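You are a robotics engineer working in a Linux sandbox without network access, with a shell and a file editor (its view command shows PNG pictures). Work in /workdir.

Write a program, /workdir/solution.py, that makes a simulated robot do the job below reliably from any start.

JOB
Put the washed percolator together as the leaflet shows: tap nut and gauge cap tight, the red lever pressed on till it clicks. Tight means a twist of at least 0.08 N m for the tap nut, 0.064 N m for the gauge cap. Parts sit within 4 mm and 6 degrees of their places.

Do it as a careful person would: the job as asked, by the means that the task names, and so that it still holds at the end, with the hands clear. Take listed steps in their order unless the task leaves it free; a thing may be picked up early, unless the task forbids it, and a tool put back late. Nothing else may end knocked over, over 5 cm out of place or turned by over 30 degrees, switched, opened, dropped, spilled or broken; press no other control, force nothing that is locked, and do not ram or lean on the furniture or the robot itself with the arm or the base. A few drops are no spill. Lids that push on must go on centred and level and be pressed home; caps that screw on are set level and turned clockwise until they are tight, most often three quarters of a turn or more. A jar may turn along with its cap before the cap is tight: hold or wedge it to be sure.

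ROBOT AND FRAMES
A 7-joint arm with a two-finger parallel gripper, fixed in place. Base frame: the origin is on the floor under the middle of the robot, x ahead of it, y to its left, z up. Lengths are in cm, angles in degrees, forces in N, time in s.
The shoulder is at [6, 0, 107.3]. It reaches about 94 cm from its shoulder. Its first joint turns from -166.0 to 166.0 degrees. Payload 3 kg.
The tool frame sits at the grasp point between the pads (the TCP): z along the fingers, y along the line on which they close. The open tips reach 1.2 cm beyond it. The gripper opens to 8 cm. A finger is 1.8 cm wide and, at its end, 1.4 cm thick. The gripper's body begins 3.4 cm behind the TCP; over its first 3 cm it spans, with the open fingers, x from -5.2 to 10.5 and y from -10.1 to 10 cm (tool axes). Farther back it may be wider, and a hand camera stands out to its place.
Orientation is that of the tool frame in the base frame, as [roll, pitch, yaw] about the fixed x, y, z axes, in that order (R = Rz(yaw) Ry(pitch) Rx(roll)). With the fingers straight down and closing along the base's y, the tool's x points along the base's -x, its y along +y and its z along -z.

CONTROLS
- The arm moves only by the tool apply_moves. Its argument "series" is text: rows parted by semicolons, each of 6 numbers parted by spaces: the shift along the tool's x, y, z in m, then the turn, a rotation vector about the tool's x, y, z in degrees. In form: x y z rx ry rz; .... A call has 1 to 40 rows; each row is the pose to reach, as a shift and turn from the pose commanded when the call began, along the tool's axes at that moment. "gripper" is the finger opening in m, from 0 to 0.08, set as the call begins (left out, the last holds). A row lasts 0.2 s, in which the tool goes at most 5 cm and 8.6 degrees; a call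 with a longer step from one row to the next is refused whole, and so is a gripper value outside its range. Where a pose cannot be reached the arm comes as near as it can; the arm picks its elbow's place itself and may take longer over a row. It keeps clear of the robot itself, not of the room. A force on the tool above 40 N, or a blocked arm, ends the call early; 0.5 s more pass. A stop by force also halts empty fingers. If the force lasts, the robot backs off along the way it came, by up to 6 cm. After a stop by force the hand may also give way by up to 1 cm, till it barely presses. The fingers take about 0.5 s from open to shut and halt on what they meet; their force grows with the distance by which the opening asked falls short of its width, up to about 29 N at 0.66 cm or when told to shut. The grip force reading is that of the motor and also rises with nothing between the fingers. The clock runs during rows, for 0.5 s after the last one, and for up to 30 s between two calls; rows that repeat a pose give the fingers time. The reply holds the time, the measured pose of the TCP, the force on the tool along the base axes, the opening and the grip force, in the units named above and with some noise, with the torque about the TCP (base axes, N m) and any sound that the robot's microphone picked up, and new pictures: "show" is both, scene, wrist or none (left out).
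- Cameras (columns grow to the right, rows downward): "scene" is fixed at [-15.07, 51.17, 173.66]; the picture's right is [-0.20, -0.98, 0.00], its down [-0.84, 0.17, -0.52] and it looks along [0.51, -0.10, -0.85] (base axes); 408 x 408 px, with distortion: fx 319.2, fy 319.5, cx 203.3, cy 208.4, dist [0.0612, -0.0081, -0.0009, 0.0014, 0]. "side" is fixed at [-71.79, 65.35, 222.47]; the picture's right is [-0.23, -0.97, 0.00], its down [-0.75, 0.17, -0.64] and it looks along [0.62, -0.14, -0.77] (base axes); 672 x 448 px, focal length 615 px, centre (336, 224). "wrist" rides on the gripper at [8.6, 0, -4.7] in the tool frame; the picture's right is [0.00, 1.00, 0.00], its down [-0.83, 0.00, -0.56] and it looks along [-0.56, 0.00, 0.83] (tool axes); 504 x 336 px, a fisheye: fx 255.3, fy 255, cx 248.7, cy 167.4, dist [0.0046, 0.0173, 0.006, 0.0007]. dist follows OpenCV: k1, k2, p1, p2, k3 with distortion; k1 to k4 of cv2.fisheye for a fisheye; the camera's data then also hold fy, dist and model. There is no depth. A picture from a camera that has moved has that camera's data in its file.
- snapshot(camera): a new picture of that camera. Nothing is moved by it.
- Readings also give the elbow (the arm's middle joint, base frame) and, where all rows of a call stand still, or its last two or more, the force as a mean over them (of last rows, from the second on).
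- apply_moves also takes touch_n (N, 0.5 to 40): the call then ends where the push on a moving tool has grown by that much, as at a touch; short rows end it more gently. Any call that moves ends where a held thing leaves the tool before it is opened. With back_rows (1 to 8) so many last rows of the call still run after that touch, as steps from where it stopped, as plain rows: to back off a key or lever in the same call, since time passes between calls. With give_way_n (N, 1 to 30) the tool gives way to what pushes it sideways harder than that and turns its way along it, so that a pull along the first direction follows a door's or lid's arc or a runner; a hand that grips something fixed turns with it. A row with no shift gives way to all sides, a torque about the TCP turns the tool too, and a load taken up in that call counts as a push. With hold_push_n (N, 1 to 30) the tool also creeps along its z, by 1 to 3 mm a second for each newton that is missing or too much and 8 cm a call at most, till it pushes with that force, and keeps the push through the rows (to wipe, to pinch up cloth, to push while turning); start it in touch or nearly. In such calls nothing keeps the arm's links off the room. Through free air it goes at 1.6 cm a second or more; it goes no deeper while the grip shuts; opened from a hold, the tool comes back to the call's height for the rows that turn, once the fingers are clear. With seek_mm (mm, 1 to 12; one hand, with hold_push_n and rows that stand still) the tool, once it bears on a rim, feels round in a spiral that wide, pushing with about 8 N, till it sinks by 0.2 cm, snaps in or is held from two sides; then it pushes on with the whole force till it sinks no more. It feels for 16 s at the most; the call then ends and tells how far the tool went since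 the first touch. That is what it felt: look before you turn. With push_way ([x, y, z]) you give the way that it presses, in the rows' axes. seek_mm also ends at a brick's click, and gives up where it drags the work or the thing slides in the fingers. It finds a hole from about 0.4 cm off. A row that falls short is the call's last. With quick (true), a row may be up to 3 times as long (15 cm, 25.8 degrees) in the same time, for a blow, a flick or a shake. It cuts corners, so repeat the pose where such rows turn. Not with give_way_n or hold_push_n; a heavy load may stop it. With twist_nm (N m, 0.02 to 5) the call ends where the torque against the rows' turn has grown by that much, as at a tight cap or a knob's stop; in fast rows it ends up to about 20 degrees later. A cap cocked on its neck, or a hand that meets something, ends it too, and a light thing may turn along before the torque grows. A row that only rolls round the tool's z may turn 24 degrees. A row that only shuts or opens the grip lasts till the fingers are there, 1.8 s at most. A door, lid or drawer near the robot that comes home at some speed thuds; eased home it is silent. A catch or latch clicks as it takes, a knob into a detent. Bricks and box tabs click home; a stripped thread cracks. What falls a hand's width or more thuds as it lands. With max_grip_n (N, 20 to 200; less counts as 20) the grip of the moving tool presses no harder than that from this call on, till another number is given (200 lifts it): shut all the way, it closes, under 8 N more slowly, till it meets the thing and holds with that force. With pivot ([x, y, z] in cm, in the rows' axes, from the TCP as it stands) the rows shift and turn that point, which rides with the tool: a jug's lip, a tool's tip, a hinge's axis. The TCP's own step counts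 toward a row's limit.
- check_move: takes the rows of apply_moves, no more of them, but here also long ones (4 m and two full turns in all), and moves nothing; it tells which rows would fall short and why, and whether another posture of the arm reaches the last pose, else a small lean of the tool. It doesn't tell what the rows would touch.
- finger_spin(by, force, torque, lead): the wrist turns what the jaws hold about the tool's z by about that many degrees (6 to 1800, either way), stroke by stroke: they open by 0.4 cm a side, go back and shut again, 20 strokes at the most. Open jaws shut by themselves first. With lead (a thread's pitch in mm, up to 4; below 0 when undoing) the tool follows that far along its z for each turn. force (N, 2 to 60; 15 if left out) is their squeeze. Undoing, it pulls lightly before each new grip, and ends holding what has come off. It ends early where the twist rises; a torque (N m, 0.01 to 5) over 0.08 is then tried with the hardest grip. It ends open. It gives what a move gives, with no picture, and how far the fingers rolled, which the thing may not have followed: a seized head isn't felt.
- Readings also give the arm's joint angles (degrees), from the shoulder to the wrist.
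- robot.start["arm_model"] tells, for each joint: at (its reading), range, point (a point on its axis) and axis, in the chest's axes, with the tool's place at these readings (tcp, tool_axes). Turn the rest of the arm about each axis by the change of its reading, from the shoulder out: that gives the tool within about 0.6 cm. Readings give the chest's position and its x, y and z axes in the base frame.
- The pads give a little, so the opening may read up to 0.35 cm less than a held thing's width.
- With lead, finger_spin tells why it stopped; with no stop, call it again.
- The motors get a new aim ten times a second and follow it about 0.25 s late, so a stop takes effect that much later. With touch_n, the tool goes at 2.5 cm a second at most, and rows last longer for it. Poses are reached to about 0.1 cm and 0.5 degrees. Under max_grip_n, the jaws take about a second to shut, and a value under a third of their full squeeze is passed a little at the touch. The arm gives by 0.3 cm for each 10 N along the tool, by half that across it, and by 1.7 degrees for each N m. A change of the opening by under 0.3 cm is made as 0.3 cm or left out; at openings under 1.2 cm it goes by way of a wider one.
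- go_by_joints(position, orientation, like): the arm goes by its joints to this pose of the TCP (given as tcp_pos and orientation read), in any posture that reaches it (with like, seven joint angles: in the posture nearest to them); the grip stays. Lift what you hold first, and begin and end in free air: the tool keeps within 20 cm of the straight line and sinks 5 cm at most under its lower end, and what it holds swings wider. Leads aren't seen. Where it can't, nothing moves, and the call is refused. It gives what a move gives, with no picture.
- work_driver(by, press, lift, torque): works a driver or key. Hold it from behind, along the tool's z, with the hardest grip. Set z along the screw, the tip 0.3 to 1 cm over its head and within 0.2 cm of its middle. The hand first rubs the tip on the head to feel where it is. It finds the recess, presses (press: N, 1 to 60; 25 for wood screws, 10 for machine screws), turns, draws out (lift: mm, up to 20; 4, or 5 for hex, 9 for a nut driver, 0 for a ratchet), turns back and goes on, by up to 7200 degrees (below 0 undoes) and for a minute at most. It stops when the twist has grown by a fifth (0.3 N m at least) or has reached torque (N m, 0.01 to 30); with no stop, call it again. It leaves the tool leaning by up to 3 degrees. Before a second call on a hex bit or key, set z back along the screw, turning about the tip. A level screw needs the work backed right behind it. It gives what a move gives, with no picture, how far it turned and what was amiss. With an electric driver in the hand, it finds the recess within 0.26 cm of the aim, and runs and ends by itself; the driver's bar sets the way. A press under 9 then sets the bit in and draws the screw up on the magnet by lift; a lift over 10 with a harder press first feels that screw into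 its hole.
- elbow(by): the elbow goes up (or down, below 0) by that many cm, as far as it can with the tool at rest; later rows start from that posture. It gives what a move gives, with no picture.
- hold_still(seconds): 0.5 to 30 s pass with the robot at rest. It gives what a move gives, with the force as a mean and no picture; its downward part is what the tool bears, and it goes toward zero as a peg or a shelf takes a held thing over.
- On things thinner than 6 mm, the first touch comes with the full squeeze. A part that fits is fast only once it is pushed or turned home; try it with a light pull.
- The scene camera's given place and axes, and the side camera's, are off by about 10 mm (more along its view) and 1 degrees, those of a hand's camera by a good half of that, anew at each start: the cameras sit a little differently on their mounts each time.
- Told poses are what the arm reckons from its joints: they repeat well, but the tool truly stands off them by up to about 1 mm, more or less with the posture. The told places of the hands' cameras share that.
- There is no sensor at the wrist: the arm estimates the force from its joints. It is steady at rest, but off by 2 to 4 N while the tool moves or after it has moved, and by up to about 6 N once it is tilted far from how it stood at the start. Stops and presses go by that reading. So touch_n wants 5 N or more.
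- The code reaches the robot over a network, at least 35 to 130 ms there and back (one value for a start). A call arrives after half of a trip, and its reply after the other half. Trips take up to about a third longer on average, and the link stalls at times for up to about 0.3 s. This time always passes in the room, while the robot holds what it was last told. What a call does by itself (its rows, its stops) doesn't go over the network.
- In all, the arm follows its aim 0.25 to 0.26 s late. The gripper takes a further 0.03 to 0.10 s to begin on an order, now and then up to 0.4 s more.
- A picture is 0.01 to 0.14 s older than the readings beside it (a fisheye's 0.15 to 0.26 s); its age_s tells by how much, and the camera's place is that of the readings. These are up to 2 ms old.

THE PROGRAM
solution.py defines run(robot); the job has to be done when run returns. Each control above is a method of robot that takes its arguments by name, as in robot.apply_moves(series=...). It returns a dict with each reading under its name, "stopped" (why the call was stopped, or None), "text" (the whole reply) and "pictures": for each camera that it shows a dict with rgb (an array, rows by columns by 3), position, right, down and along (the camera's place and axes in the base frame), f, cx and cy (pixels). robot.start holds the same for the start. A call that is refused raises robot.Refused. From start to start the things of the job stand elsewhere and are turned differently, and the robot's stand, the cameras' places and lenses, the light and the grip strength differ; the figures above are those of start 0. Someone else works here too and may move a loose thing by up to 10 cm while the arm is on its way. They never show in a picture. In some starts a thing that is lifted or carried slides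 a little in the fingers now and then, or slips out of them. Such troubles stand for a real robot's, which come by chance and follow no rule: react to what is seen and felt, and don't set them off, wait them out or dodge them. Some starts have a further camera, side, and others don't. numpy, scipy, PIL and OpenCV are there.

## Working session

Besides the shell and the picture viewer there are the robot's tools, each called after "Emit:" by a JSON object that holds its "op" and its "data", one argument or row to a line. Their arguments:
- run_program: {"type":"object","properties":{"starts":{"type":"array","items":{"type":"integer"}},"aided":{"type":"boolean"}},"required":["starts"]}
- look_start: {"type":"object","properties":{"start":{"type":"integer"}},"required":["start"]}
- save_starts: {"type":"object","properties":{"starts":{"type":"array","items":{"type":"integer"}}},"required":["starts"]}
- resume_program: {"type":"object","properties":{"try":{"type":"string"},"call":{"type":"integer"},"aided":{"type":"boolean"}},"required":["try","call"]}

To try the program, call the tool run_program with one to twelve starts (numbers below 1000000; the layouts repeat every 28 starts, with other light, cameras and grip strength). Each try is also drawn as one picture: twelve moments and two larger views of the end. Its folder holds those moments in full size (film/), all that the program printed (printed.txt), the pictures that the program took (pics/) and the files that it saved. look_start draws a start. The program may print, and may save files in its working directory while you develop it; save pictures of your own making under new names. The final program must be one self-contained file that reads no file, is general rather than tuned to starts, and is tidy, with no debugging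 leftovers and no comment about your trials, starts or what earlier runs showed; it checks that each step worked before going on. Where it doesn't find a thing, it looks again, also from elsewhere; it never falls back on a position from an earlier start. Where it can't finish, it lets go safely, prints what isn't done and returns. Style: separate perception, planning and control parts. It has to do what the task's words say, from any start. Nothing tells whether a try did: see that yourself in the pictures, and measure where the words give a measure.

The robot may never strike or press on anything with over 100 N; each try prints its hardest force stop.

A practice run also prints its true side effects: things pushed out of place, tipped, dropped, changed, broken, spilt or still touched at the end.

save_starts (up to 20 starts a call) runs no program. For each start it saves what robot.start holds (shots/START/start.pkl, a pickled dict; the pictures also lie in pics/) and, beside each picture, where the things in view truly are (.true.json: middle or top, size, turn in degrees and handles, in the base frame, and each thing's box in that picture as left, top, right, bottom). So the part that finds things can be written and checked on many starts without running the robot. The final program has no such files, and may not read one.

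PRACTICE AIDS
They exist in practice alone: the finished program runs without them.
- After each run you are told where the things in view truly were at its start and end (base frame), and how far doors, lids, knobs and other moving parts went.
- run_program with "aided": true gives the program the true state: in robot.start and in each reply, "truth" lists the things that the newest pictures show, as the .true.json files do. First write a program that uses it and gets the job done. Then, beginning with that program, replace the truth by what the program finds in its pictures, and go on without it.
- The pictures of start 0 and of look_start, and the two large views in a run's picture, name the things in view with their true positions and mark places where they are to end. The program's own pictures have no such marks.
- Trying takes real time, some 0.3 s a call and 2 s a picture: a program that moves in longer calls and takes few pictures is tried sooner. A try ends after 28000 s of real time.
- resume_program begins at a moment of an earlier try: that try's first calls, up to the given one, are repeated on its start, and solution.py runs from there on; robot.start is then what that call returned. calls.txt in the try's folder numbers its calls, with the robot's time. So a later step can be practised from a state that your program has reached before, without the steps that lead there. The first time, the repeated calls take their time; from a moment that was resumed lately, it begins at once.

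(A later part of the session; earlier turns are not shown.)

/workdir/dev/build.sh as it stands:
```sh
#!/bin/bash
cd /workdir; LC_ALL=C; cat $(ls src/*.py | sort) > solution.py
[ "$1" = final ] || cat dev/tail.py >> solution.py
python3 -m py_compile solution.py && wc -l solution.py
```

```bash
cd /workdir && cat src/d_planning.py src/d_zgrasps.py
```

```text
# ======================================================================================
# Planning: arm model, free space and routes
# ======================================================================================

LINKS = np.array([[6, 0, 107.3], [0, 0, 0], [0, 0, 31.6], [8.25, 0, 0], [-8.25, 0, 38.4],
                  [0, 0, 0], [-8.8, 0, 20.7]])
SHOULDER = LINKS[0]
JOINT_MIN = np.array([-164.0, -99, -164, 6, -164, -33, -209])
JOINT_MAX = np.array([164.0, 99, 164, 174, 164, 179, 119])

# Balls (x, y, z, radius) that cover the arm, by the number of the joint that carries them.
LINK_BALLS = {
    3: np.array([[0, 0, 0, 7.5], [-8.25, 0, 10, 6.5]]),
    4: np.array([[0, 4.5, 0, 5.5], [0, 8, 0, 5.2], [0, 8.5, -6, 4], [0, 7.5, -11, 4],
                 [0, 4, -16, 5.2], [0, 0, -21, 6], [0, 0, -26, 6]]),
    5: np.array([[0, 0, 0, 5.4], [-4.4, 0, 0, 5], [-8.8, 0, -4, 5.2], [-8.8, 0, 1.5, 5]]),
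    6: np.array([[0, 0, -13.7, 4.8], [0, -4.5, -12.7, 3], [0, -7.2, -12.2, 2.5]]),
}
HAND_BALLS = np.array(
    [[x, y, -5.0, 1.6] for x in (-1.6, 0, 1.6) for y in np.linspace(-8.6, 8.6, 13)]
    + [[x, y, -8.4, 1.6] for x in (-1.6, 1.6) for y in np.linspace(-8.6, 8.6, 7)]
    + [[x, y, z, r] for y in (-1.1, 1.1) for x, z, r in
       ((-4.5, -5.1, 0.8), (-4.5, -7, 0.8), (8.3, -5.4, 1.1), (9.9, -7.4, 1.2), (6.5, -6.5, 1.3))])
FINGER_BALLS = np.array([[-0.3, 0.7, 0.5, 0.72], [0.3, 0.7, 0.5, 0.72], [-0.3, 0.75, -0.6, 0.75],
                         [0.3, 0.75, -0.6, 0.75], [0, 1.35, -1.8, 1.05], [0, 1.7, -3.1, 1.1]])
NO_LOAD = np.zeros((0, 4))
LINK_MARGIN, HAND_MARGIN, JOINT_MARGIN = 0.9, 0.25, 4.0


def joint_frames(q):
    """Place and axes of each joint's frame for postures q (..., 7); the last is the tool's."""
    p, R, frames = 0, np.broadcast_to(np.eye(3), q.shape[:-1] + (3, 3)), []
    for i, link in enumerate(LINKS):
        p = p + R @ link
        R = R @ spin(2 - i % 2, q[..., i])
        frames.append((p, R))
    return frames


def postures(pose, step=2.0):
    """All postures that reach a pose, sampled along the last joint's range."""
    q7 = np.arange(JOINT_MIN[6], JOINT_MAX[6], step)
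    R6 = pose.R @ spin(2, -q7)
    reach = pose.p - R6 @ LINKS[6] - SHOULDER
    upper, fore = LINKS[2] + LINKS[3], LINKS[4]
    with np.errstate(invalid="ignore"):
        bend = np.arccos((norm(reach) ** 2 - upper @ upper - fore @ fore)
                         / (2 * norm(upper) * norm(fore)))
        q4 = np.degrees(np.arctan2(upper[0], upper[2]) - np.arctan2(fore[0], fore[2]) + bend)
        in_fore, in_wrist = spin(1, -q4) @ upper + fore, np.einsum("nji,nj->ni", R6, reach)
        roll = np.degrees(np.arcsin(-in_wrist[:, 1] / in_fore[:, 0]))
    found = []
    for q5 in (roll, 180 - roll):
        q6 = np.degrees(np.arctan2(in_fore[:, 0] * np.cos(np.radians(q5)), in_fore[:, 2])
                        - np.arctan2(in_wrist[:, 0], in_wrist[:, 2]))
        M = R6 @ spin(1, -q6) @ spin(2, -q5) @ spin(1, -q4)
        for s in (1, -1):
            q1, q3 = azimuth(s * M[:, :, 2]), azimuth(s * M[:, 2] * [-1, 1, 1])
            q2 = s * np.degrees(np.arccos(np.clip(M[:, 2, 2], -1, 1)))
            found.append(np.stack([q1, q2, q3, q4, q5, q6, q7], 1))
    q = np.concatenate(found)
    q = (q[np.isfinite(q).all(1)] - JOINT_MIN) % 360 + JOINT_MIN
    return q[joint_room(q) > JOINT_MARGIN]


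def joint_room(q):
    return np.minimum(q - JOINT_MIN, JOINT_MAX - q).min(-1)


def awkwardness(q):
    """Grows as the elbow leaves the top, the shoulder twists or a joint nears its end."""
    frames = joint_frames(q)
    reach, elbow = unit(frames[4][0] - SHOULDER), frames[3][0] - SHOULDER
    side = unit(np.cross(UP, reach))
    swivel = np.degrees(np.arctan2((elbow * side).sum(-1), (elbow * np.cross(reach, side)).sum(-1)))
    return (np.abs(swivel) / 30) ** 2 + (q[..., 2] / 70) ** 2 + np.maximum(0, 1 - joint_room(q) / 25)


def follow(q, poses):
    """How postures q (n, 7) change as the tool follows the poses by least joint motion.

    Returns the postures (poses, n, 7) and whether each kept up smoothly.
    """
    trail, smooth = [], np.ones(len(q), bool)
    for pose in poses:
        before = q
        for _ in range(3):
            frames = joint_frames(q)
            p, R = frames[-1]
            axes = np.stack([F[:, :, 2 - i % 2] for i, (_, F) in enumerate(frames)], 1)
            arms = np.stack([p - origin for origin, _ in frames], 1) / 100
            J = np.concatenate([np.cross(axes, arms), axes], 2)
            error = np.concatenate([(pose.p - p) / 100,
                                    np.cross(R, pose.R, axisa=1, axisb=0).sum(1) / 2], 1)
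            gain = np.linalg.solve(J.transpose(0, 2, 1) @ J + 1e-5 * np.eye(6), error[..., None])
            q = q + np.degrees((J @ gain)[..., 0])
        smooth &= (norm(error) < 0.002) & (np.abs(q - before).max(1) < 25)
        trail.append(q)
    return np.array(trail), smooth


def steps_for(length, turn, step, turn_step):
    """Shares of a way, in rows that start and end gently."""
    needed, count = max(length / step, turn / turn_step), 1
    while True:
        k = np.arange(count)
        sizes = np.minimum(1, np.minimum(k + 1, count - k) / 2.5)
        if sizes.sum() >= needed:
            return np.cumsum(sizes) / sizes.sum()
        count += 1


def line(a, b, step=3.0, turn_step=8.0):
    """Poses along the straight way from a to b, without a."""
    turn = to_rotvec(a.R.T @ b.R)
    return [Pose(a.p + t * (b.p - a.p), a.R @ from_rotvec(t * turn))
            for t in steps_for(norm(b.p - a.p), norm(turn), step, turn_step)]


def polyline(a, stations):
    return [pose for u, v in zip([a, *stations], stations) for pose in line(u, v)]


def arc(a, b, long_way=False, step=4.2, turn_step=8.0):
    """Poses from a to b round the shoulder; the hand turns the short or the long way."""
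    (ra, za), (rb, zb) = [(norm((x.p - SHOULDER)[:2]), x.p[2]) for x in (a, b)]
    start = azimuth(a.p - SHOULDER)
    sweep = wrap(azimuth(b.p - SHOULDER) - start)
    turn = to_rotvec(a.R.T @ spin(2, -sweep) @ b.R)
    if long_way:
        turn = turn - 360 * unit(turn)
    length = norm([np.radians(sweep) * max(ra, rb), rb - ra, zb - za])
    return [Pose(at_height(SHOULDER + (ra + t * (rb - ra)) * heading(start + t * sweep),
                           za + t * (zb - za)),
                 spin(2, t * sweep) @ a.R @ from_rotvec(t * turn))
            for t in steps_for(length, norm(turn) + abs(sweep), step, turn_step)]


class Space:
    """The table top and the upright, maybe hollow, posts (x, y, inner, outer, top) on it."""

    def __init__(self, floor, posts):
        self.floor, self.posts = floor, np.array(posts, float).reshape(-1, 5)

    def gap(self, p, R, balls, floor=True):
        """The least gap of balls that ride on frames p (..., 3), R (..., 3, 3)."""
        centres = balls[:, :3] @ np.swapaxes(R, -1, -2) + p[..., None, :]
        x, y, z = (centres[..., k, None] for k in range(3))
        px, py, inner, outer, top = self.posts.T
        distance = np.hypot(x - px, y - py)
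        across, above = np.maximum(distance - outer, np.where(inner > 0, inner - distance, -9)), z - top
        gap = (np.hypot(np.maximum(across, 0), np.maximum(above, 0))
               + np.minimum(np.maximum(across, above), 0)).min(-1, initial=99.0)
        if floor:
            gap = np.minimum(gap, centres[..., 2] - self.floor)
        return (gap - balls[:, 3]).min(-1, initial=99.0)

    def hand_gap(self, p, R, opening):
        finger = FINGER_BALLS + [0, opening / 2, 0, 0]
        fingers = np.concatenate([finger, finger * [1, -1, 1, 1]])
        return np.minimum(self.gap(p, R, HAND_BALLS) - HAND_MARGIN, self.gap(p, R, fingers, False))

    def link_gap(self, q):
        frames = joint_frames(q)
        return np.min([self.gap(*frames[i], balls) for i, balls in LINK_BALLS.items()], 0) - LINK_MARGIN

    def way_gap(self, poses, opening, load=NO_LOAD):
        """The least gap of the hand and its load at these poses."""
        p, R = np.array([x.p for x in poses]), np.array([x.R for x in poses])
        return min(self.hand_gap(p, R, opening).min(), self.gap(p, R, load).min())


def hardship(trail, space, slack=0.0):
    """A cost for each trail of postures (steps, n, 7); infinite where it isn't free."""
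    gap = space.link_gap(trail).min(0)
    cost = awkwardness(trail).max(0) + np.maximum(0, 3 - gap)
    return np.where((gap > -slack) & (joint_room(trail).min(0) > JOINT_MARGIN - 6 * slack), cost, np.inf)


def strain(q, poses, space, slack=0.0):
    """The cost of following the poses from each of the postures q."""
    trail, smooth = follow(q, poses)
    return np.where(smooth, hardship(trail, space, slack), np.inf)


def best_posture(stations, space, near=None):
    """The posture at the first station from which the others are passed best, and its cost."""
    q = postures(stations[0])
    q = q[awkwardness(q) < 14]
    if not len(q):
        return None, np.inf
    q = q[::1 + len(q) // 40]
    cost = strain(q, [stations[0], *polyline(stations[0], stations[1:])], space)
    best = np.argmin(cost if near is None else cost + np.abs(q - near).max(1) / 150)
    return q[best], cost[best]


@dataclass
class Route:
    """Legs of rows, then maybe a move by the joints to a (pose, posture) above the goal."""
    first: list
    by_joints: tuple = None


def routes(q, start, stations, space, opening, load):
    """Yields routes to the first station after which the others can be passed, lowest first."""
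    goal, onward = stations[0], polyline(stations[0], stations[1:])
    _, ideal = best_posture(stations, space)
    if not np.isfinite(ideal):
        return
    top = max(start.p[2], goal.p[2])
    for height in (None, top, top + 3, top + 7, top + 12, top + 18, top + 26, top + 34):
        a, b = [x if height is None else Pose(at_height(x.p, height), x.R) for x in (start, goal)]
        rise, sink = line(start, a), line(b, goal)
        for long_way in (False, True):
            across = arc(a, b, long_way)
            if space.way_gap(across, opening, load) < 0.6:
                continue
            trail, smooth = follow(q[None], rise + across + sink)
            if (smooth[0] and np.isfinite(hardship(trail, space)[0])
                    and strain(trail[-1], [goal, *onward], space)[0] < ideal + 1.5):
                yield Route([leg for leg in (rise, across, sink) if len(leg) > 1 or leg is across])
        if height is None or not np.isfinite(strain(q[None], rise, space, slack=0.6)[0]):
            continue
        lifted = follow(q[None], rise)[0][-1, 0]
        posture, cost = best_posture([b, *stations], space, lifted)
        if cost < ideal + 1.5:
            swing = np.linspace(lifted, posture, 25)
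            poses = [Pose(*x) for x in zip(*joint_frames(swing)[-1])]
            if space.way_gap(poses, opening, load) > 2 and space.link_gap(swing).min() > 0.5:
                yield Route([rise], (b, posture))


# ======================================================================================
# Planning: what is known of the table, where to look from, and how to take and set a part
# ======================================================================================

LEFT, FRONT, RIGHT = 1, 0, -1
# For each side of the pot: its middle in the pot's frame, its reach, and the camera's distance.
SIDES = {LEFT: ((11, -31, 0), 26, 34), FRONT: ((14, 0, 0), 22, 36), RIGHT: ((-2, 32, 0), 30, 40)}
# Posts in the pot's frame: wall, tap and its pipe, gauge and its bracket, handles, and the
# stretch of table with the leaflet, which the arm stays out of.
POT_POSTS = np.array([(0, 0, 9.7, 10.1, RIM_Z), (*TAP[:2], 0, 1.65, TAP_Z), (13.5, 0, 0, 1.5, 11.4),
                      (*GAUGE[:2], 0, 1.2, RIM_Z), (*(0.83 * GAUGE[:2]), 0, 1.2, RIM_Z - 0.6),
                      *((x, y, 0, 1.9, 22.5) for x in (-2.2, 0, 2.2) for y in (-12.2, 12.2)),
                      (-52, -31, 0, 32, 34)])
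STROKE = 44.0    # the hand turns this far beside the pot's wall


def balls(part):
    """Balls (x, y, z, radius) that cover a part, in its own frame."""
    cover = []
    for bottom, top, radius in part.bulk:
        size = min(radius, 1.1)
        ends = np.clip([bottom + size / 2, top - size / 2], bottom, top)
        for z in np.linspace(*ends, int((top - bottom) / 1.5) + 2):
            rim = (radius - size) * (spokes(0)[::2 if radius > 3 else 7] if radius > size else [AXIS])
            cover += [(x, y, z, size) for x, y, _ in np.array(rim)]
    return np.array(cover)


def moved_balls(cover, pose):
    return np.column_stack([pose(cover[:, :3]), cover[:, 3]])


class Scene:
    """Where the pot and the parts were last seen, and which parts are fitted."""

    def __init__(self):
        self.pot, self.held = None, None
        self.poses, self.fitted, self.fixtures = {}, [], []

    @property
    def table(self):
        return self.pot.p[2]

    @property
    def front(self):
        return azimuth(self.pot.R[:, 0])

    def seat(self, part, height):
        """The place of a part's foot at a height on its way home."""
        if part in (BASKET, PLATE):
            return at_height(self.poses[STEM](STEM.length * UP), self.table + height)
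        return self.pot(part.site + height * UP)

    def assembly(self):
        """The pot with the parts that are fitted."""
        return sum((part.shape.moved(self.poses[part]) for part in self.fitted), POT.moved(self.pot))

    def open_spots(self, part, centre, reach, step):
        """Spots at the heights of table and tray that neither the pot nor another part takes."""
        spots = grid(at_height(centre, self.table), reach, step, (0, TRAY_FLOOR))
        free = level_distance(spots, self.pot.p) > 10
        for other, pose in self.poses.items():
            if other.radius > part.radius and pose.tilt < 30:
                free &= level_distance(spots, pose.p) > other.radius
        return spots[free]

    def space(self, without=None):
        posts = [(*self.pot([x, y, 0])[:2], inner, outer, self.table + top)
                 for x, y, inner, outer, top in POT_POSTS] + self.fixtures
        for part, pose in self.poses.items():
            if part is without:
                continue
            if pose.tilt < 5:
                posts += [(*pose(top * UP)[:2], 0, radius, pose.p[2] + top) for _, top, radius in part.bulk]
            else:
                posts += [(x, y, 0, r, z + r) for x, y, z, r in moved_balls(balls(part), pose)]
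        unseen = [part.length for part in PARTS if part not in self.poses and part is not self.held]
        return Space(self.table + TRAY_LIP + max(unseen, default=0), posts)


@dataclass
class Option:
    """Stations for the hand, which works at the second, and what speaks against them."""
    penalty: float
    stations: list
    posture: np.ndarray = None

    @property
    def hand(self):
        return self.stations[1]


def cheapest(options, space, opening, near, room=0.0, limit=16.0):
    """The option that hand and arm pass best, with its whole cost as its penalty; or None."""
    best = None
    for option in sorted(options, key=lambda option: option.penalty):
        if option.penalty > limit - 0.5:
            break
        gap = space.way_gap([option.stations[0], *polyline(option.stations[0], option.stations[1:])], opening)
        if gap > room:
            q, cost = best_posture(option.stations, space, near)
            if q is not None:
                cost += option.penalty + max(0, room + 1 - gap) + np.abs(q - near).max() / 200
                if cost < limit:
                    best, limit = Option(cost, option.stations, q), cost
    return best


def viewpoints(mount, target, distance, facing, lean, screen):
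    """Hand poses from which the camera looks at a target that the screen doesn't hide."""
    for extra, more_lean, turn in product((0, 3, 6, 10, 15), (0, 15, -15, 30, -30), (0, -20, 20, -45, 45)):
        hand = hand_pose(AXIS, facing + turn, lean + more_lean)
        hand = hand.shifted(target - (hand @ mount)((distance + extra) * UP))
        camera = hand @ mount
        if screen.entry(camera.p, camera.axis) > distance + extra - 2:
            yield Option(extra / 3 + abs(more_lean) / 20 + abs(turn) / 20, [hand])


def approach(hand, penalty):
    """Comes in along the fingers, and leaves straight up."""
    return Option(penalty, [hand.shifted(-4.5 * hand.axis).raised(1 + hand.axis[2]), hand, hand.raised(5)])


def standing_holds(part, pose, max_lean, keyed):
    """Lists of ways to take a standing part; all in one list give the same hold on it."""
    facings = range(0, 360, 15 if part.round else 180 if keyed else 90)
    for lean, short in product((0, -5, 5, -10, 10, -15, 15, -22, 22, -30, 30, -37, 37, -45, 45), (0, 0.5)):
        if abs(lean) <= max_lean and (abs(lean) >= 22 or not short):
            hands = [pose @ hand_pose((part.grip_z + short / 2) * UP, facing, lean) for facing in facings]
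            yield [approach(hand.shifted(-short * hand.axis), abs(lean) / 8 + 4 * short) for hand in hands]


def end_holds(part, pose):
    """Ways to take a lying part from its top end, leaning far enough to stand it up."""
    point = pose(part.grip_z * UP)
    point[2] = max(point[2], part.lowest(pose) + 1.65)
    for lean in (52, 48, 44):
        yield [approach(hand_pose(point, azimuth(-pose.axis), -lean), (52 - lean) / 8)]


def waist_holds(part, pose):
    """Ways to take a lying part from straight above."""
    point = pose(np.mean(part.bulk[0][:2]) * UP)
    point[2] = max(point[2], part.lowest(pose) + 1.45)
    for turn in (0, 180):
        yield [approach(hand_pose(point, azimuth(pose.axis) + turn), 0)]


def placing(grip, foot, facing, ease=0.0):
    """The hand's pose that stands a held part on its foot, short of upright by `ease`."""
    R = spin(2, facing - facing_of(grip.inverse())) @ grip.R.T @ spin(1, ease)
    return Pose(foot - R @ grip.p, R)


def seatings(scene, part, grip):
    """Ways to bring a held part down on its seat."""
    entry, release, _ = part.heights
    facings = {NUT: [STROKE / 2], LEVER: [0, 180]}.get(part, np.arange(0, 360, 15))
    for drop, facing in product(np.arange(0, part.max_drop + 0.1, 0.3), facings):
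        hand = placing(grip, scene.seat(part, release + drop), scene.front + facing)
        stations = [hand.raised(max(entry, 0 if part.site.any() else RIM_Z - 1) + 3 - release - drop), hand]
        if part is NUT:
            stations.append(Pose(hand.p, hand.R @ spin(2, STROKE)).raised(-0.7))
        yield Option(2 * drop, stations + stations[:1])


def standings(part, grip, spots):
    """Ways to stand a held part on one of the spots; a squat one rights itself from a tilt."""
    leans = angle_between(-grip.axis, UP) > 30 and part.length < 6
    for (rank, spot), facing, ease in product(enumerate(spots), range(0, 360, 30), (0, 4, 8, 12) if leans else (0,)):
        hand = placing(grip, spot, facing, ease)
        hand = hand.raised(spot[2] - part.lowest(hand @ grip))
        yield Option(rank / 8 + ease / 3, [hand.raised(4), hand, hand.shifted(-4 * hand.axis).raised(1)])


def layings(part, grip, spots, space, near):
    """Ways to lay a held part on one of the spots so that it can then be taken by its end."""
    for (rank, spot), way in product(enumerate(spots[:4]), range(0, 360, 30)):
        R = spin(2, way) @ spin(1, part.lying[0][0])
        rest = Pose(spot + part.resting(R), R)
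        after = cheapest(sum(end_holds(part, rest), []), space, part.opening, near, limit=8)
        if after:
            hand = hand_pose(AXIS, way + azimuth(grip.axis))
            hand = hand.shifted(spot - at_height((hand @ grip)(part.middle), part.lowest(hand @ grip)))
            yield Option(rank / 8 + after.penalty, [hand.raised(4), hand, hand.raised(4)])


def plan_transfer(part, pose, holds, places, space, near):
    """The best pair of options to take a part with one of the holds and to set it; or None."""
    best, limit = None, 24.0
    for options in sorted(holds, key=lambda options: options[0].penalty):
        take = cheapest(options, space, part.opening, near, limit=min(limit, 16))
        put = take and cheapest(places(take.hand.inverse() @ pose), space, part.opening, take.posture,
                                limit=limit - take.penalty)
        if put:
            best, limit = (take, put), take.penalty + put.penalty
    return best
```

```bash
cd /workdir && cat src/c_vision.py dev/tail.py
```

```text
# ======================================================================================
# Perception: pictures of the hand camera, and shapes found in them
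# ======================================================================================

DIRECTIONS = 8
CLOSE_IN = (4, 2.5, 1.5, 1.5)


def hand_shape(opening):
    gap, shape = opening / 2, box((-3.2, 3.2), (-10.2, 10.2), (-10, -3.4))
    for s in (1, -1):
        shape += box((-0.9, 0.9), (s * gap, s * (gap + 1.4)), (-1.0, 1.2))
        shape += box((-1.05, 1.05), (s * (gap + 0.3), s * (gap + 2.7)), (-3.6, -1.0))
    return shape


@dataclass
class Calibration:
    """From the camera's told pose to its true one, and gains that take out its colour cast."""
    correction: Pose = Pose()
    gains: tuple = (1.0, 1.0, 1.0)


class View:
    """A fisheye picture, the camera's pose, and how far it sees past what stands in its way."""

    def __init__(self, picture, hand, opening, calibration):
        axes = np.array([picture[key] for key in ("right", "down", "along")]).T
        self.told = Pose(picture["position"], Rotation.from_matrix(axes).as_matrix())
        self.hand, self.camera = hand, self.told @ calibration.correction
        self.focal = np.array([picture["f"], picture.get("fy", picture["f"])])
        self.centre = np.array([picture["cx"], picture["cy"]])
        self.bends = np.array([*picture["dist"][3::-1], 1.0])
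        self.rgb = cv2.GaussianBlur((picture["rgb"] * np.array(calibration.gains)).astype(np.float32),
                                    (0, 0), 0.6)
        self.depth = self.depth_to(hand_shape(opening).moved(hand))

    def depth_to(self, shape):
        height, width = self.rgb.shape[:2]
        pixels = np.stack(np.meshgrid(np.arange(1, width + 1, 3), np.arange(1, height + 1, 3)), -1)
        return ndimage.minimum_filter(shape.entry(self.camera.p, self.rays(pixels)), 3, mode="constant")

    def past(self, shape):
        """The same view with a further shape in its way."""
        view = copy(self)
        view.depth = np.minimum(self.depth, self.depth_to(shape))
        return view

    @cached_property
    def edge_maps(self):
        """For each direction, how clear an edge across it lies at or next to each pixel."""
        image = cv2.GaussianBlur(self.rgb, (0, 0), 0.6)
        light = cv2.GaussianBlur(image.mean(2), (0, 0), 2) + 30
        du, dv = (cv2.Sobel(image, -1, k, 1 - k, scale=1 / 8) for k in (1, 0))
        ways = heading(np.arange(DIRECTIONS) * 180 / DIRECTIONS).astype(np.float32)
        slopes = np.array([norm(du * c + dv * s) / light for c, s, _ in ways])
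        across = np.maximum(slopes - np.roll(slopes, DIRECTIONS // 2, 0) - 0.015, 0)
        return np.array([cv2.GaussianBlur(x / (x + 0.05), (0, 0), 0.8) for x in across])

    @cached_property
    def colours(self):
        red, green, blue = np.moveaxis(self.rgb, 2, 0)
        total = (red + green + blue + 15) / 100
        return np.stack([(red - blue) / total, (2 * green - red - blue) / total, self.rgb.max(2)], -1)

    def shows(self, tint, pixels):
        """How well the colour at these pixels fits a tint (0 to 1)."""
        colours, (low, high) = self.colours[self.cells(pixels)], np.transpose(tint)
        return np.clip(1 - (np.maximum(low - colours, colours - high) / [5, 4, 30]).max(-1), 0, 1)

    def lens(self, points):
        """Pixels of points that are given in the camera's frame."""
        off = np.hypot(points[..., 0], points[..., 1]) + 1e-9
        angle = np.minimum(np.arctan2(off, points[..., 2]), 1.5)
        scale = angle * np.polyval(self.bends, angle ** 2) / off
        return points[..., :2] * scale[..., None] * self.focal + self.centre

    def rays(self, pixels):
        m = (pixels - self.centre) / self.focal
        angle = bent = norm(m) + 1e-9
        for _ in range(8):
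            angle = bent / np.polyval(self.bends, angle ** 2)
        local = np.concatenate([m * (np.sin(angle) / bent)[..., None], np.cos(angle)[..., None]], -1)
        return local @ self.camera.R.T

    def cells(self, pixels):
        height, width = self.rgb.shape[:2]
        cells = np.clip(np.rint(pixels), 0, [width - 1, height - 1]).astype(int)
        return cells[..., 1], cells[..., 0]

    def sees(self, points, pose=None):
        """Pixels of points (base frame, or a pose's in the camera's), and if nothing hides them."""
        points = (pose or self.camera.inverse())(points)
        pixels = self.lens(points)
        row, column = self.cells(pixels)
        return pixels, norm(points) < self.depth[row // 3, column // 3]

    def outline(self, shape, pose):
        """A shape's edges at a pose in the camera's frame, and their outward pixel normals."""
        edges = shape.outline(pose.inverse().p)
        pixels = self.lens(pose(edges["point"]))
        along = unit(self.lens(pose(edges["point"] + 0.01 * edges["along"])) - pixels)
        out = self.lens(pose(edges["point"] + 0.01 * edges["faces"].sum(1))) - pixels
        normals = along[:, ::-1] * [1, -1]
        return edges, normals * np.where((normals * out).sum(1) < 0, -1, 1)[:, None]

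    def match(self, shape, pose, reach):
        """Looks for a shape's edges up to `reach` pixels from where they should be.

        Returns the edge points in sight, the pixels found, their normals and weights.
        """
        edges, normals = self.outline(shape, pose)
        pixels, seen = self.sees(edges["point"], pose)
        edges, normals, pixels = edges[seen], normals[seen], pixels[seen]
        if not len(edges):
            return edges, pixels, normals, np.zeros(0)
        steps = np.arange(-reach - 1.75, reach + 1.8, 0.25)
        probes = (pixels[:, None] + normals[:, None] * steps[:, None]).astype(np.float32)
        colour = cv2.remap(self.rgb, probes, None, cv2.INTER_CUBIC, borderMode=cv2.BORDER_REPLICATE)
        grey, steps = colour.mean(2), steps[7:-7]
        ridges = grey[:, 6:-6] - (grey[:, :-12] + grey[:, 12:]) / 2
        response = np.where(edges["ridge"][:, None], ridges, norm(colour[:, 8:-4] - colour[:, 4:-8]))
        response /= grey.mean(1)[:, None] + 30
        before, middle, after = response[:, :-2], response[:, 1:-1], response[:, 2:]
        peaks = np.where((middle >= before) & (middle > after), middle, 0)
        best = np.arange(len(edges)), (peaks * np.exp(-(steps / reach) ** 2 / 2)).argmax(1)
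        bend = np.minimum(before - 2 * middle + after, -1e-9)[best]
        offset = steps[best[1]] + np.clip((before - after)[best] / bend, -1, 1) / 8
        return edges, pixels + normals * offset[:, None], normals, np.clip((peaks[best] - 0.02) / 0.06, 0, 1)

    def inside(self, tint, edges, pixels, normals):
        """Weights that are low where the colour just inside a body's edge isn't its tint."""
        if tint is None:
            return 1.0
        return np.where(edges["body"], 0.2 + 0.8 * self.shows(tint, pixels - 2 * normals), 1)


def fit_edges(shape, views, relative, spread, reaches):
    """Finds the values x, each within about its spread of 0, at which a shape fits the views.

    relative(x, view) is the shape's pose in the camera's frame.
    """
    x, prior = np.zeros(len(spread)), np.diag((2.0 / np.array(spread)) ** 2)
    for reach in reaches:
        matches = [view.match(shape, relative(x, view), reach) for view in views]

        def misfit(x):
            return np.concatenate([((view.lens(relative(x, view)(edges["point"])) - pixels) * normals).sum(1)
                                   for view, (edges, pixels, normals, _) in zip(views, matches)])

        error, weight = misfit(x), np.concatenate([match[3] for match in matches])
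        J = np.stack([misfit(x + d) - error for d in np.eye(len(x)) / 100], 1) * 100
        step = np.zeros(len(x))
        for _ in range(5):
            trusted = J.T * weight / (1 + ((error + J @ step) * 3 / reach) ** 2)
            step = -np.linalg.solve(trusted @ J + prior, trusted @ error + prior @ x)
        x = x + step
    return x


def refine(shape, pose, views, spread, frame, reaches=CLOSE_IN):
    """The pose, shifted and turned in a frame by about the spread at most, that fits best."""
    x = fit_edges(shape, views, lambda x, view: view.camera.inverse() @ pose.nudged(x, frame),
                  spread, reaches)
    return pose.nudged(x, frame)


def agreement(shape, pose, views, tint=None, least=0.5):
    """The share of a shape's outline, of which `least` should be in sight, that the views show."""
    found = expected = 0
    for view in views:
        relative = view.camera.inverse() @ pose
        edges, pixels, normals, weight = view.match(shape, relative, 1.5)
        off = norm(view.lens(relative(edges["point"])) - pixels)
        found += (weight * view.inside(tint, edges, pixels, normals) / (1 + (off / 0.9) ** 4)).sum()
        expected += max(len(edges), least * len(shape.outline(relative.inverse().p)), 10)
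    return found / expected


def scan(shape, R, spots, views, tint=None):
    """How well a shape with axes R matches the views at each of the spots (0 to 1)."""
    score, count, full = np.zeros((3, len(spots)))
    tiles = np.unique((spots - spots.min(0))[:, :2] // 6 @ [1, 1000], return_inverse=True)[1]
    for view in views:
        for tile in range(tiles.max() + 1):
            here = tiles == tile
            edges, normals = view.outline(shape, view.camera.inverse() @ Pose(spots[here].mean(0), R))
            edges, normals = (x[::len(edges) // 60 + 1] for x in (edges, normals))
            pixels, seen = view.sees(spots[here, None] + edges["point"] @ R.T)
            ways = np.rint(azimuth(normals) * DIRECTIONS / 180).astype(int) % DIRECTIONS
            match = view.edge_maps[(ways, *view.cells(pixels))] * view.inside(tint, edges, pixels, normals)
            score[here] += (match * seen).sum(1)
            count[here] += seen.sum(1)
            full[here] += len(edges)
    return score / np.maximum(count, 0.7 * full + 1)


def tinted(spots, views, tint):
    """Whether each spot shows the tint in all views that see it, and in one at least."""
    seen, fits = [], []
    for view in views:
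        pixels, visible = view.sees(spots)
        seen.append(visible)
        fits.append(~visible | (view.shows(tint, pixels) > 0.5))
    return np.any(seen, 0) & np.all(fits, 0)


def find_pot(view):
    """The pot's rough pose, from its rim, tap and gauge in one view from high up; or None."""
    ahead = view.camera.p + 30 * view.camera.axis
    spots = grid(at_height(ahead, TABLE_Z), 38, 0.4, np.arange(-1.6, 1.7, 0.8))
    scores = scan(POT_RIM, np.eye(3), spots, [view])
    foot, turns = spots[scores.argmax()], spin(2, np.arange(0, 360, 2))
    fits = [scan(POT_FITTINGS, R, grid(foot, 0.5, 0.5), [view], DARK).max() for R in turns]
    return Pose(foot, turns[np.argmax(fits)]) if scores.max() > 0.48 else None


def calibrate(views, shape, pot):
    """The camera's calibration, the pot's pose and their quality, from views all round the pot."""
    def correction(x):
        return Pose(x[6:9], from_rotvec(x[9:]))

    x = fit_edges(shape, views, lambda x, view: (view.told @ correction(x)).inverse() @ pot.nudged(x[:6], pot),
                  (2, 2, 3, 0.01, 0.01, 3) + (0.7,) * 6, (22, 17, 13, 10, 7, 5, 3, 2, 1.5, 1.5))
    pot, views = pot.nudged(x[:6], pot), [copy(view) for view in views]
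    for view in views:
        view.camera = view.told @ correction(x)
    steel = np.median(views[0].rgb[views[0].cells(views[0].sees(grid(pot(RIM_Z * UP), 8, 1))[0])], 0)
    return Calibration(correction(x), tuple(steel.mean() / steel)), pot, agreement(shape, pot, views)


@dataclass
class Sighting:
    pose: Pose
    quality: float


def sight(part, pose, views, least=0.5):
    """Fits a part that rests about at this pose."""
    tilt = 1.5 if pose.tilt < 5 else 8
    spread = (0.4, 0.4, 0.4, tilt, tilt, 0.01 if part.round else 20)
    pose = refine(part.shape, pose, views, spread, Pose(pose(part.middle), pose.R))
    return Sighting(pose, agreement(part.shape, pose, views, part.tint, least))


def search(part, views, spots):
    """The best sightings of a part that stands or lies on one of the spots, best first."""
    standing = [spin(2, yaw) for yaw in ((0,) if part.round else range(0, 180, 30))]
    lying = [spin(2, yaw) @ spin(1, tilt) @ spin(2, roll)
             for tilt, roll in part.lying for yaw in np.arange(0, 360, min(20, 90 / part.length))]
    guesses = []
    for turns in filter(None, (standing, lying)):
        core = part.resting(turns[0]) + turns[0] @ part.middle
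        likely = spots[tinted(spots + core, views, part.tint)] if part.radius < 3 else spots
        for R in turns if len(likely) else ():
            feet = likely + part.resting(R)
            scores = scan(part.shape, R, feet, views, part.tint)
            for _ in range(3 if len(turns) == 1 else 1):
                best = scores.argmax()
                guesses.append(Sighting(Pose(feet[best], R), scores[best]))
                scores[norm(feet - feet[best]) < 1.5] = 0
    guesses.sort(key=lambda guess: -guess.quality)
    found = sorted((sight(part, guess.pose, views) for guess in guesses[:10]), key=lambda s: -s.quality)
    if found and found[0].pose.tilt > 45:
        best = found[0].pose
        for turn in 8 * np.concatenate([np.eye(3), -np.eye(3)]):
            found.append(sight(part, best.nudged([0, 0, 0, *turn], Pose(best(part.middle), best.R)), views))
    return sorted(found, key=lambda s: -s.quality)


def hollowness(part, pose, z, view):
    """How much darker the middle of a part's end face at height z is than its border."""
    middle, border = (np.median(view.rgb[view.cells(view.sees(pose(z * UP + r * spokes(1)))[0])])
                      for r in (0.3 * part.radius, 0.87 * part.radius))
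    return (border - middle) / (border + 10)


def tray_spots(views, centre, room):
    """Spots, well apart, on the floor of the blue tray that have this much free room around."""
    step = 0.5
    ticks = np.arange(-28, 28, step)
    spots = centre + np.stack(np.meshgrid(ticks, ticks, [0.0]), -1)[:, :, 0]
    free = ndimage.binary_closing(tinted(spots, views, TRAY_BLUE))
    clear, found = ndimage.distance_transform_edt(free) * step, []
    while clear.max() > room and len(found) < 8:
        found.append(spots[np.unravel_index(clear.argmax(), clear.shape)])
        clear[norm(spots - found[-1]) < 3] = 0
    return found


def search_seat(part, views, home, rise):
    """The best sighting of a part at its seat, or up to `rise` above it."""
    feet = grid(home.p, 0.3 * part.radius + 0.1, 0.15, np.arange(-0.3, rise, 0.25))
    scores, found = scan(part.shape, home.R, feet, views, part.tint), [sight(part, home, views, 0.1)]
    for _ in range(4):
        best = feet[scores.argmax()]
        found.append(sight(part, Pose(best, home.R), views, 0.1))
        scores[norm(feet - best) < 0.7] = 0
    return max(found, key=lambda sighting: sighting.quality)


def centred(part, grip):
    """A part's pose in the hand's frame once the pads have pushed it to the middle and squared it."""
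    axis, across = unit(grip.axis * [1, 0, 1]), np.array([0.0, 1.0, 0.0])
    R = np.column_stack([np.cross(across, axis), across, axis])
    R = R @ spin(2, 90 * np.round(azimuth((R.T @ grip.R)[:, 0]) / 90))
    held = -grip.p @ grip.axis
    return Pose(grip(held * UP) * [1, 0, 1] - held * axis, R)


def sight_held(part, view, grip):
    """Where a part now sits between the fingers, in the hand's frame, and how sure that is."""
    def fitted(guess, spread):
        pose = refine(part.shape, view.hand @ guess, [view], spread, view.hand)
        return Sighting(view.hand.inverse() @ pose, agreement(part.shape, pose, [view], part.tint, 0.25))

    kept = fitted(grip, (0.05, 0.05, 0.15, 0.4, 1.0, 0.01))
    slides = [(x, 0, z) for x in np.arange(-1, 1.01, 0.1) for z in np.arange(-1, 2.01, 0.1)]
    guesses = []
    for tilt in np.arange(-24, 25, 3 if part.length < 10 else 1):
        turned_grip = Pose(R=spin(1, tilt)) @ grip
        feet = view.hand(turned_grip.p + slides)
        scores = scan(part.shape, view.hand.R @ turned_grip.R, feet, [view], part.tint)
        guesses.append(Sighting(turned_grip.shifted(slides[scores.argmax()]), scores.max()))
    guesses.sort(key=lambda guess: -guess.quality)
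    slid = max((fitted(guess.pose, (0.3, 0.05, 0.3, 0.4, 4, 0.01)) for guess in guesses[:4]),
               key=lambda sighting: sighting.quality)
    return slid if slid.quality > kept.quality + 0.15 else kept


def seat_shift(shape, view):
    """How far, on the level, the fitting that a part goes on stands off where it is thought to be."""
    seen = refine(shape, Pose(), [view], (0.15, 0.15, 0.02, 1e-3, 1e-3, 1e-3), Pose())
    if agreement(shape, seen, [view], least=0.25) < 0.3:
        raise Trouble("the percolator is no longer where it was")
    return seen.p


def squared(part, pose):
    """The pose set exactly upright, if a short part's tilt is too small to be told."""
    if part.length > 10 or pose.tilt > 3:
        return pose
    return Pose(pose(part.grip_z * UP) - part.grip_z * UP, spin(2, azimuth(pose.R[:, 0])))




# ---------------------------------------------------------------- dev tracing
import pickle, re, time as _time, traceback
_LOG=[]; _T=open('trace.txt','w'); _depth=[0]; _S={}
def _w(*a): _T.write(' '*_depth[0]+' '.join(str(x) for x in a)+'\n'); _T.flush()
def _f(v,n=2): return '['+' '.join(f'{x:.{n}f}' for x in v)+']'
def _pp(P,rel=True):
    pot=_S['job'].scene.pot if rel else None
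    Q=pot.inverse()@P if pot is not None else P
    return _f(Q.p)+' t%.1f y%.0f'%(Q.tilt,azimuth(Q.R[:,0]) if Q.tilt<45 else azimuth(Q.axis))
def _gp(G): return _f(G.p)+' lean %.1f side %.1f'%(np.degrees(np.arctan2(G.axis[0],-G.axis[2])),np.degrees(np.arcsin(G.axis[1])))
class _Proxy:
    def __init__(s,r): s.r=r; s.Refused=r.Refused; s.start=r.start; s.n=0; s.truth={}; _LOG.append(('start',{},r.start))
    def __getattr__(s,name):
        def call(**k):
            s.n+=1
            try: rep=getattr(s.r,name)(**k)
            except s.Refused as e: _LOG.append((name,k,e.args)); _w('#%d'%s.n,name,'REFUSED',e); raise
            _LOG.append((name,k,rep))
            for t in rep.get('truth') or []: s.truth[t['name']]=t
            if name!='snapshot':
                o={a:b for a,b in k.items() if a not in('series','position','orientation','like')}
                snd=[l for l in rep['text'].split('\n') if re.search('sound|heard|click|thud|crack|microph',l)]
                if o or rep['stopped'] or snd or name!='apply_moves':
                    pot=_S['job'].scene.pot; p=np.array(rep['tcp_pos']); p=pot.inverse()(p) if pot is not None else p
                    _w('#%d %.0fs'%(s.n,rep['time']),name[:6],*[f'{a}={b:.3g}' for a,b in o.items() if np.isscalar(b)],_f(p),'F',_f(rep['contact_force'],0),'w%.2f'%rep['grip_width'],(rep['stopped'] or '')[:90],*snd)
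            return rep
        return call
def _wrap(owner,name,show=None,head=None):
    f=owner[name] if isinstance(owner,dict) else getattr(owner,name)
    def g(*a,**k):
        if head: _w('>',name,head(*a),'#%d'%_S['robot'].n); _depth[0]+=1
        try: r=f(*a,**k)
        except Trouble as e: _w('!!',name,e); raise
        finally:
            if head: _depth[0]-=1
        if show: _w('=',name,show(r,*a))
        return r
    if isinstance(owner,dict): owner[name]=g
    else: setattr(owner,name,g)
_G=globals()
def _tr(part):
    t=_S['robot'].truth.get(part.name)
    return '' if not t else ' truth %s z%.1f t%d'%(_f(_S['job'].scene.pot.inverse()(np.array(t['centre']))[:2],1),t['foot_top_z'][0]-74,t['tilt'])
_wrap(_G,'calibrate',lambda r,*a:'%d views q%.2f %s'%(len(a[0]),r[2],_pp(r[1],False)))
_wrap(_G,'search',lambda r,p,v,*a:'%s %dv '%(p.name,len(v))+('q%.2f %s'%(r[0].quality,_pp(r[0].pose)) if r else 'none')+_tr(p))
_wrap(_G,'search_seat',lambda r,p,v,*a:'%s %dv q%.2f %s'%(p.name,len(v),r.quality,_pp(r.pose))+_tr(p))
_wrap(_G,'sight_held',lambda r,p,v,g:'q%.2f %s was %s'%(r.quality,_gp(r.pose),_gp(g)))
_wrap(_G,'seat_shift',lambda r,*a:_f(r))
_wrap(_G,'hollowness',lambda r,*a:'%.2f'%r)
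_wrap(_G,'tray_spots',lambda r,*a:len(r))
_wrap(_G,'plan_transfer',lambda r,*a:'none' if not r else ' '.join('%.1f %s'%(o.penalty,_pp(o.hand)) for o in r))
_wrap(Eye,'confirm',lambda r,s,p,P:_f(r.p-P.p))
for _n in ('fit','pick','rearrange','insert','screw','press','recover','aim'):
    if hasattr(Job,_n): _wrap(Job,_n,head=lambda s,p=None,*a:getattr(p,'name',''))
_init=Job.__init__
def _i(s,r): _S['job']=s; _init(s,r)
Job.__init__=_i
_run=run
def run(robot):
    _S['robot']=_Proxy(robot); t0=_time.process_time()
    try: _run(_S['robot'])
    except Exception: _w(traceback.format_exc()); print('CRASH',traceback.format_exc()[-300:])
    finally:
        _w('cpu %.0f'%(_time.process_time()-t0))
        if not hasattr(robot,'replay'): pickle.dump(_LOG,open('log.pkl','wb'))
```

Emit:
{"op": "run_program", "data": {
  "starts": [1,14],
  "aided": true
}}

```text
start 1: the program ran to its end; ended at 91 s after 37 calls; force stops 0; side effects: pc plunger is still touched; picture: runs/016_start1/film.png
truly, at the start (base frame, cm): percolator middle [48.0, 37.4, 86.3], turned -45.0 degrees; tap plunger middle [9.5, 50.1, 77.2], turned -18.0 degrees; sight tube middle [54.4, 13.4, 83.1], turned -43.0 degrees; pump stem middle [85.6, 34.4, 81.6], turned -139.0 degrees; filter basket middle [68.7, 24.4, 77.3], turned -43.0 degrees; spreader plate middle [66.1, 5.9, 75.8], turned -43.0 degrees; percolator lid middle [27.1, 60.4, 77.4], turned -40.0 degrees; tap nut middle [14.1, 50.4, 75.7], turned -40.0 degrees; tap lever middle [19.4, 46.0, 77.1], turned -40.0 degrees; gauge cap middle [25.2, 42.8, 76.3], turned 89.0 degrees; blue parts tray middle [24.1, 56.7, 74.5], turned -40.0 degrees
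truly, at the end (base frame, cm): percolator middle [48.0, 37.4, 86.3], turned -45.0 degrees; tap plunger middle [9.5, 50.0, 77.3], turned -18.0 degrees; sight tube middle [54.4, 13.4, 83.1], turned -43.0 degrees; pump stem middle [85.6, 34.4, 81.6], turned -139.0 degrees; filter basket middle [68.7, 24.4, 77.3], turned -43.0 degrees; spreader plate middle [66.1, 5.9, 75.8], turned -43.0 degrees; percolator lid middle [27.1, 60.4, 77.4], turned -40.0 degrees; tap nut middle [14.1, 50.4, 75.7], turned -40.0 degrees; tap lever middle [19.4, 46.0, 77.1], turned -40.0 degrees; gauge cap middle [25.2, 42.8, 76.3], turned 89.0 degrees; blue parts tray middle [24.1, 56.7, 74.5], turned -40.0 degrees
CRASH ^^^^^^
  File "solution.py", line 910, in balls
    rim = (radius - size) * (spokes(0)[::2 if radius > 3 else 7] if radius > size else [AXIS])
          ~~~~~~~~~~~~~~~~^~~~~~~~~~~~~~~~~~~~~~~~~~~~~~~~~~~~~~~~~~~~~~~~~~~~~~~~~~~~~~~~~~~~
TypeError: can't multiply sequence by non-int of type 'float'

start 14: the program ran to its end; ended at 92 s after 39 calls; force stops 0; side effects: pc plunger is still touched; picture: runs/016_start14/film.png
truly, at the start (base frame, cm): percolator middle [59.9, -2.4, 86.3], turned -90.0 degrees; tap plunger middle [43.9, 40.7, 77.3], turned -106.0 degrees; sight tube middle [52.0, -27.2, 83.1], turned -87.0 degrees; pump stem middle [72.0, -44.0, 82.4], turned 98.0 degrees; filter basket middle [69.9, -29.3, 77.3], turned -87.0 degrees; spreader plate middle [55.2, -40.8, 75.8], turned -87.0 degrees; percolator lid middle [63.1, 30.5, 77.4], turned -84.0 degrees; tap nut middle [48.6, 30.9, 75.7], turned 21.0 degrees; tap lever middle [47.5, 25.7, 77.1], turned -84.0 degrees; gauge cap middle [47.9, 18.1, 76.3], turned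 157.0 degrees
truly, at the end (base frame, cm): percolator middle [59.9, -2.4, 86.3], turned -90.0 degrees; tap plunger middle [43.9, 40.7, 77.3], turned -106.0 degrees; sight tube middle [52.0, -27.2, 83.1], turned -87.0 degrees; pump stem middle [72.0, -44.0, 82.4], turned 98.0 degrees; filter basket middle [69.9, -29.3, 77.3], turned -87.0 degrees; spreader plate middle [55.2, -40.8, 75.8], turned -87.0 degrees; percolator lid middle [63.1, 30.5, 77.4], turned -84.0 degrees; tap nut middle [48.6, 30.9, 75.7], turned 21.0 degrees; tap lever middle [47.5, 25.7, 77.1], turned -84.0 degrees; gauge cap middle [47.9, 18.1, 76.3], turned 157.0 degrees; blue parts tray middle [58.4, 30.0, 74.5], turned -84.0 degrees
CRASH ^^^^^^
  File "solution.py", line 910, in balls
    rim = (radius - size) * (spokes(0)[::2 if radius > 3 else 7] if radius > size else [AXIS])
          ~~~~~~~~~~~~~~~~^~~~~~~~~~~~~~~~~~~~~~~~~~~~~~~~~~~~~~~~~~~~~~~~~~~~~~~~~~~~~~~~~~~~
TypeError: can't multiply sequence by non-int of type 'float'
```

```bash
cd /workdir && cat runs/016_start1/trace.txt | head -50; ls runs/016_start1 runs/016_start1/* | head -30; sed -i 's/if radius > size else \[AXIS\])/if radius > size else AXIS[None])/; s/for x, y, _ in np.array(rim)\]/for x, y, _ in rim]/' src/d_zgrasps.py; dev/build.sh
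```

```text
= calibrate 8 views q0.80 [51.15 40.50 73.89] t0.0 y-135
= search percolator lid 2v q0.89 [2.92 -30.96 0.73] t0.4 y135 truth [2.9 -31.1] z0.8 t0
= search tap nut 2v q0.87 [19.25 -33.21 0.76] t0.1 y135 truth [19.1 -33.2] z0.8 t0
= search gauge cap 2v q0.87 [16.67 -19.95 0.77] t0.3 y135 truth [16.7 -20.0] z0.8 t0
= search tap lever 2v q0.77 [18.55 -26.34 0.86] t0.2 y-175 truth [18.5 -26.4] z0.8 t0
= search tap plunger 2v q0.77 [22.66 -36.25 0.80] t0.5 y135 truth [22.6 -36.3] z0.8 t0
= search spreader plate 2v q0.91 [14.00 35.02 0.79] t0.1 y135 truth [14.0 35.0] z0.8 t0
= search filter basket 2v q0.74 [-0.98 23.84 0.79] t0.3 y135 truth [-1.0 23.8] z0.8 t0
= search pump stem 2v q0.73 [-20.16 28.87 -0.19] t0.2 y135 truth [-20.0 28.7] z0.0 t0
= search sight tube 2v q0.73 [17.26 21.82 0.78] t2.1 y135 truth [16.9 21.4] z0.8 t0
> fit tap plunger #25
 = search tap plunger 2v q0.89 [22.62 -36.29 0.84] t0.1 y135 truth [22.6 -36.3] z0.8 t0
 = plan_transfer 0.3 [22.62 -36.28 5.04] t180.0 y-80 1.1 [17.47 0.00 14.10] t180.0 y-80
 > pick tap plunger #29
  #30 81s apply_ gripper=0.038 [22.93 -36.92 11.79] F [0 1 1] w3.85 
  = confirm [-0.03 -0.01 -0.00]
  #36 90s apply_ touch_n=8 [22.72 -36.28 5.10] F [-1 1 1] w3.85 
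  #37 91s apply_ gripper=0 [22.72 -36.28 5.10] F [-1 0 1] w0.93 
Traceback (most recent call last):
  File "solution.py", line 1547, in run
    try: _run(_S['robot'])
         ~~~~^^^^^^^^^^^^^
  File "solution.py", line 1482, in run
    job.fit(part)
    ~~~~~~~^^^^^^
  File "solution.py", line 1518, in g
    try: r=f(*a,**k)
           ~^^^^^^^^
  File "solution.py", line 1459, in fit
    self.fetch(part)
    ~~~~~~~~~~^^^^^^
  File "solution.py", line 1403, in fetch
    self.pick(part, pose, plan[0])
    ~~~~~~~~~^^^^^^^^^^^^^^^^^^^^^
  File "solution.py", line 1518, in g
    try: r=f(*a,**k)
           ~^^^^^^^^
  File "solution.py", line 1347, in pick
    self.hold(part, grip)
    ~~~~~~~~~^^^^^^^^^^^^
  File "solution.py", line 1332, in hold
    self.arm.load = moved_balls(balls(part), grip) if part else NO_LOAD
                                ~~~~~^^^^^^
  File "solution.py", line 910, in balls
    rim = (radius - size) * (spokes(0)[::2 if radius > 3 else 7] if radius > size else [AXIS])
          ~~~~~~~~~~~~~~~~^~~~~~~~~~~~~~~~~~~~~~~~~~~~~~~~~~~~~~~~~~~~~~~~~~~~~~~~~~~~~~~~~~~~
TypeError: can't multiply sequence by non-int of type 'float'

cpu 25
runs/016_start1/calls.txt
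runs/016_start1/film.png
runs/016_start1/printed.txt
runs/016_start1/solution.py
runs/016_start1/trace.txt

runs/016_start1:
calls.txt
film
film.png
pics
printed.txt
solution.py
trace.txt

runs/016_start1/film:
00_0s.png
01_6s.png
02_11s.png
03_18s.png
04_24s.png
05_31s.png
06_38s.png
07_51s.png
08_75s.png
09_81s.png
10_87s.png
11_91s.png

runs/016_start1/pics:
1551 solution.py
```

Emit:
{"op": "run_program", "data": {
  "starts": [1,14],
  "aided": true
}}

```text
start 1: the program ran to its end; ended at 564 s after 218 calls; force stops 0; side effects: pc stem is still touched; picture: runs/017_start1/film.png
truly, at the start (base frame, cm): percolator middle [48.0, 37.4, 86.3], turned -45.0 degrees; tap plunger middle [9.5, 50.1, 77.2], turned -18.0 degrees; sight tube middle [54.4, 13.4, 83.1], turned -43.0 degrees; pump stem middle [85.6, 34.4, 81.6], turned -139.0 degrees; filter basket middle [68.7, 24.4, 77.3], turned -43.0 degrees; spreader plate middle [66.1, 5.9, 75.8], turned -43.0 degrees; percolator lid middle [27.1, 60.4, 77.4], turned -40.0 degrees; tap nut middle [14.1, 50.4, 75.7], turned -40.0 degrees; tap lever middle [19.4, 46.0, 77.1], turned -40.0 degrees; gauge cap middle [25.2, 42.8, 76.3], turned 89.0 degrees; blue parts tray middle [24.1, 56.7, 74.5], turned -40.0 degrees
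truly, at the end (base frame, cm): percolator middle [48.0, 37.4, 86.3], turned -45.0 degrees; tap plunger middle [38.7, 28.0, 85.8], turned 13.0 degrees; sight tube middle [51.2, 26.9, 91.9], turned -28.0 degrees; pump stem middle [85.6, 34.4, 86.7], turned -139.0 degrees; filter basket middle [68.7, 24.4, 77.3], turned -43.0 degrees; spreader plate middle [66.1, 5.9, 75.8], turned -43.0 degrees; percolator lid middle [27.1, 60.4, 77.4], turned -40.0 degrees; tap nut middle [38.8, 28.0, 86.1], turned 46.0 degrees; tap lever middle [38.7, 28.0, 89.4], turned -45.0 degrees; gauge cap middle [51.1, 26.9, 99.2], turned 75.0 degrees; teal parts tray middle [67.4, 14.9, 75.9], turned -43.0 degrees; yellow t-shirt middle [77.8, 66.1, 77.8], its own corners (two of the hem, then the upper outer ends) [[84.6, 71.3, 74.2], [79.5, 63.8, 74.1], [69.5, 71.9, 74.1], [87.2, 64.9, 74.2]], the middle of its top edge [67.3, 64.1, 74.1], 17% lying open
no free way to the place

start 14: the program ran to its end; ended at 373 s after 135 calls; force stops 0; side effects: none; picture: runs/017_start14/film.png
truly, at the start (base frame, cm): percolator middle [59.9, -2.4, 86.3], turned -90.0 degrees; tap plunger middle [43.9, 40.7, 77.3], turned -106.0 degrees; sight tube middle [52.0, -27.2, 83.1], turned -87.0 degrees; pump stem middle [72.0, -44.0, 82.4], turned 98.0 degrees; filter basket middle [69.9, -29.3, 77.3], turned -87.0 degrees; spreader plate middle [55.2, -40.8, 75.8], turned -87.0 degrees; percolator lid middle [63.1, 30.5, 77.4], turned -84.0 degrees; tap nut middle [48.6, 30.9, 75.7], turned 21.0 degrees; tap lever middle [47.5, 25.7, 77.1], turned -84.0 degrees; gauge cap middle [47.9, 18.1, 76.3], turned 157.0 degrees
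truly, at the end (base frame, cm): percolator middle [59.9, -2.5, 86.3], turned -89.0 degrees; tap plunger middle [46.8, -2.7, 85.9], turned -87.0 degrees; sight tube middle [52.0, -27.2, 83.1], turned -87.0 degrees; pump stem middle [72.0, -44.0, 82.4], turned 98.0 degrees; filter basket middle [69.9, -29.3, 77.3], turned -87.0 degrees; spreader plate middle [55.2, -40.8, 75.8], turned -87.0 degrees; percolator lid middle [63.1, 30.5, 77.4], turned -84.0 degrees; tap nut middle [46.7, -2.8, 86.1], turned 5.0 degrees; tap lever middle [47.2, 29.6, 75.8], turned 95.0 degrees; gauge cap middle [47.9, 18.1, 76.3], turned 157.0 degrees; blue parts tray middle [58.4, 30.0, 74.5], turned -84.0 degrees; percolator leaflet middle [91.8, 33.2, 87.3], turned -80.0 degrees
a move ended early (stopped in row 7: the held thing left the tool; the commanded pose is now the measured one)
```

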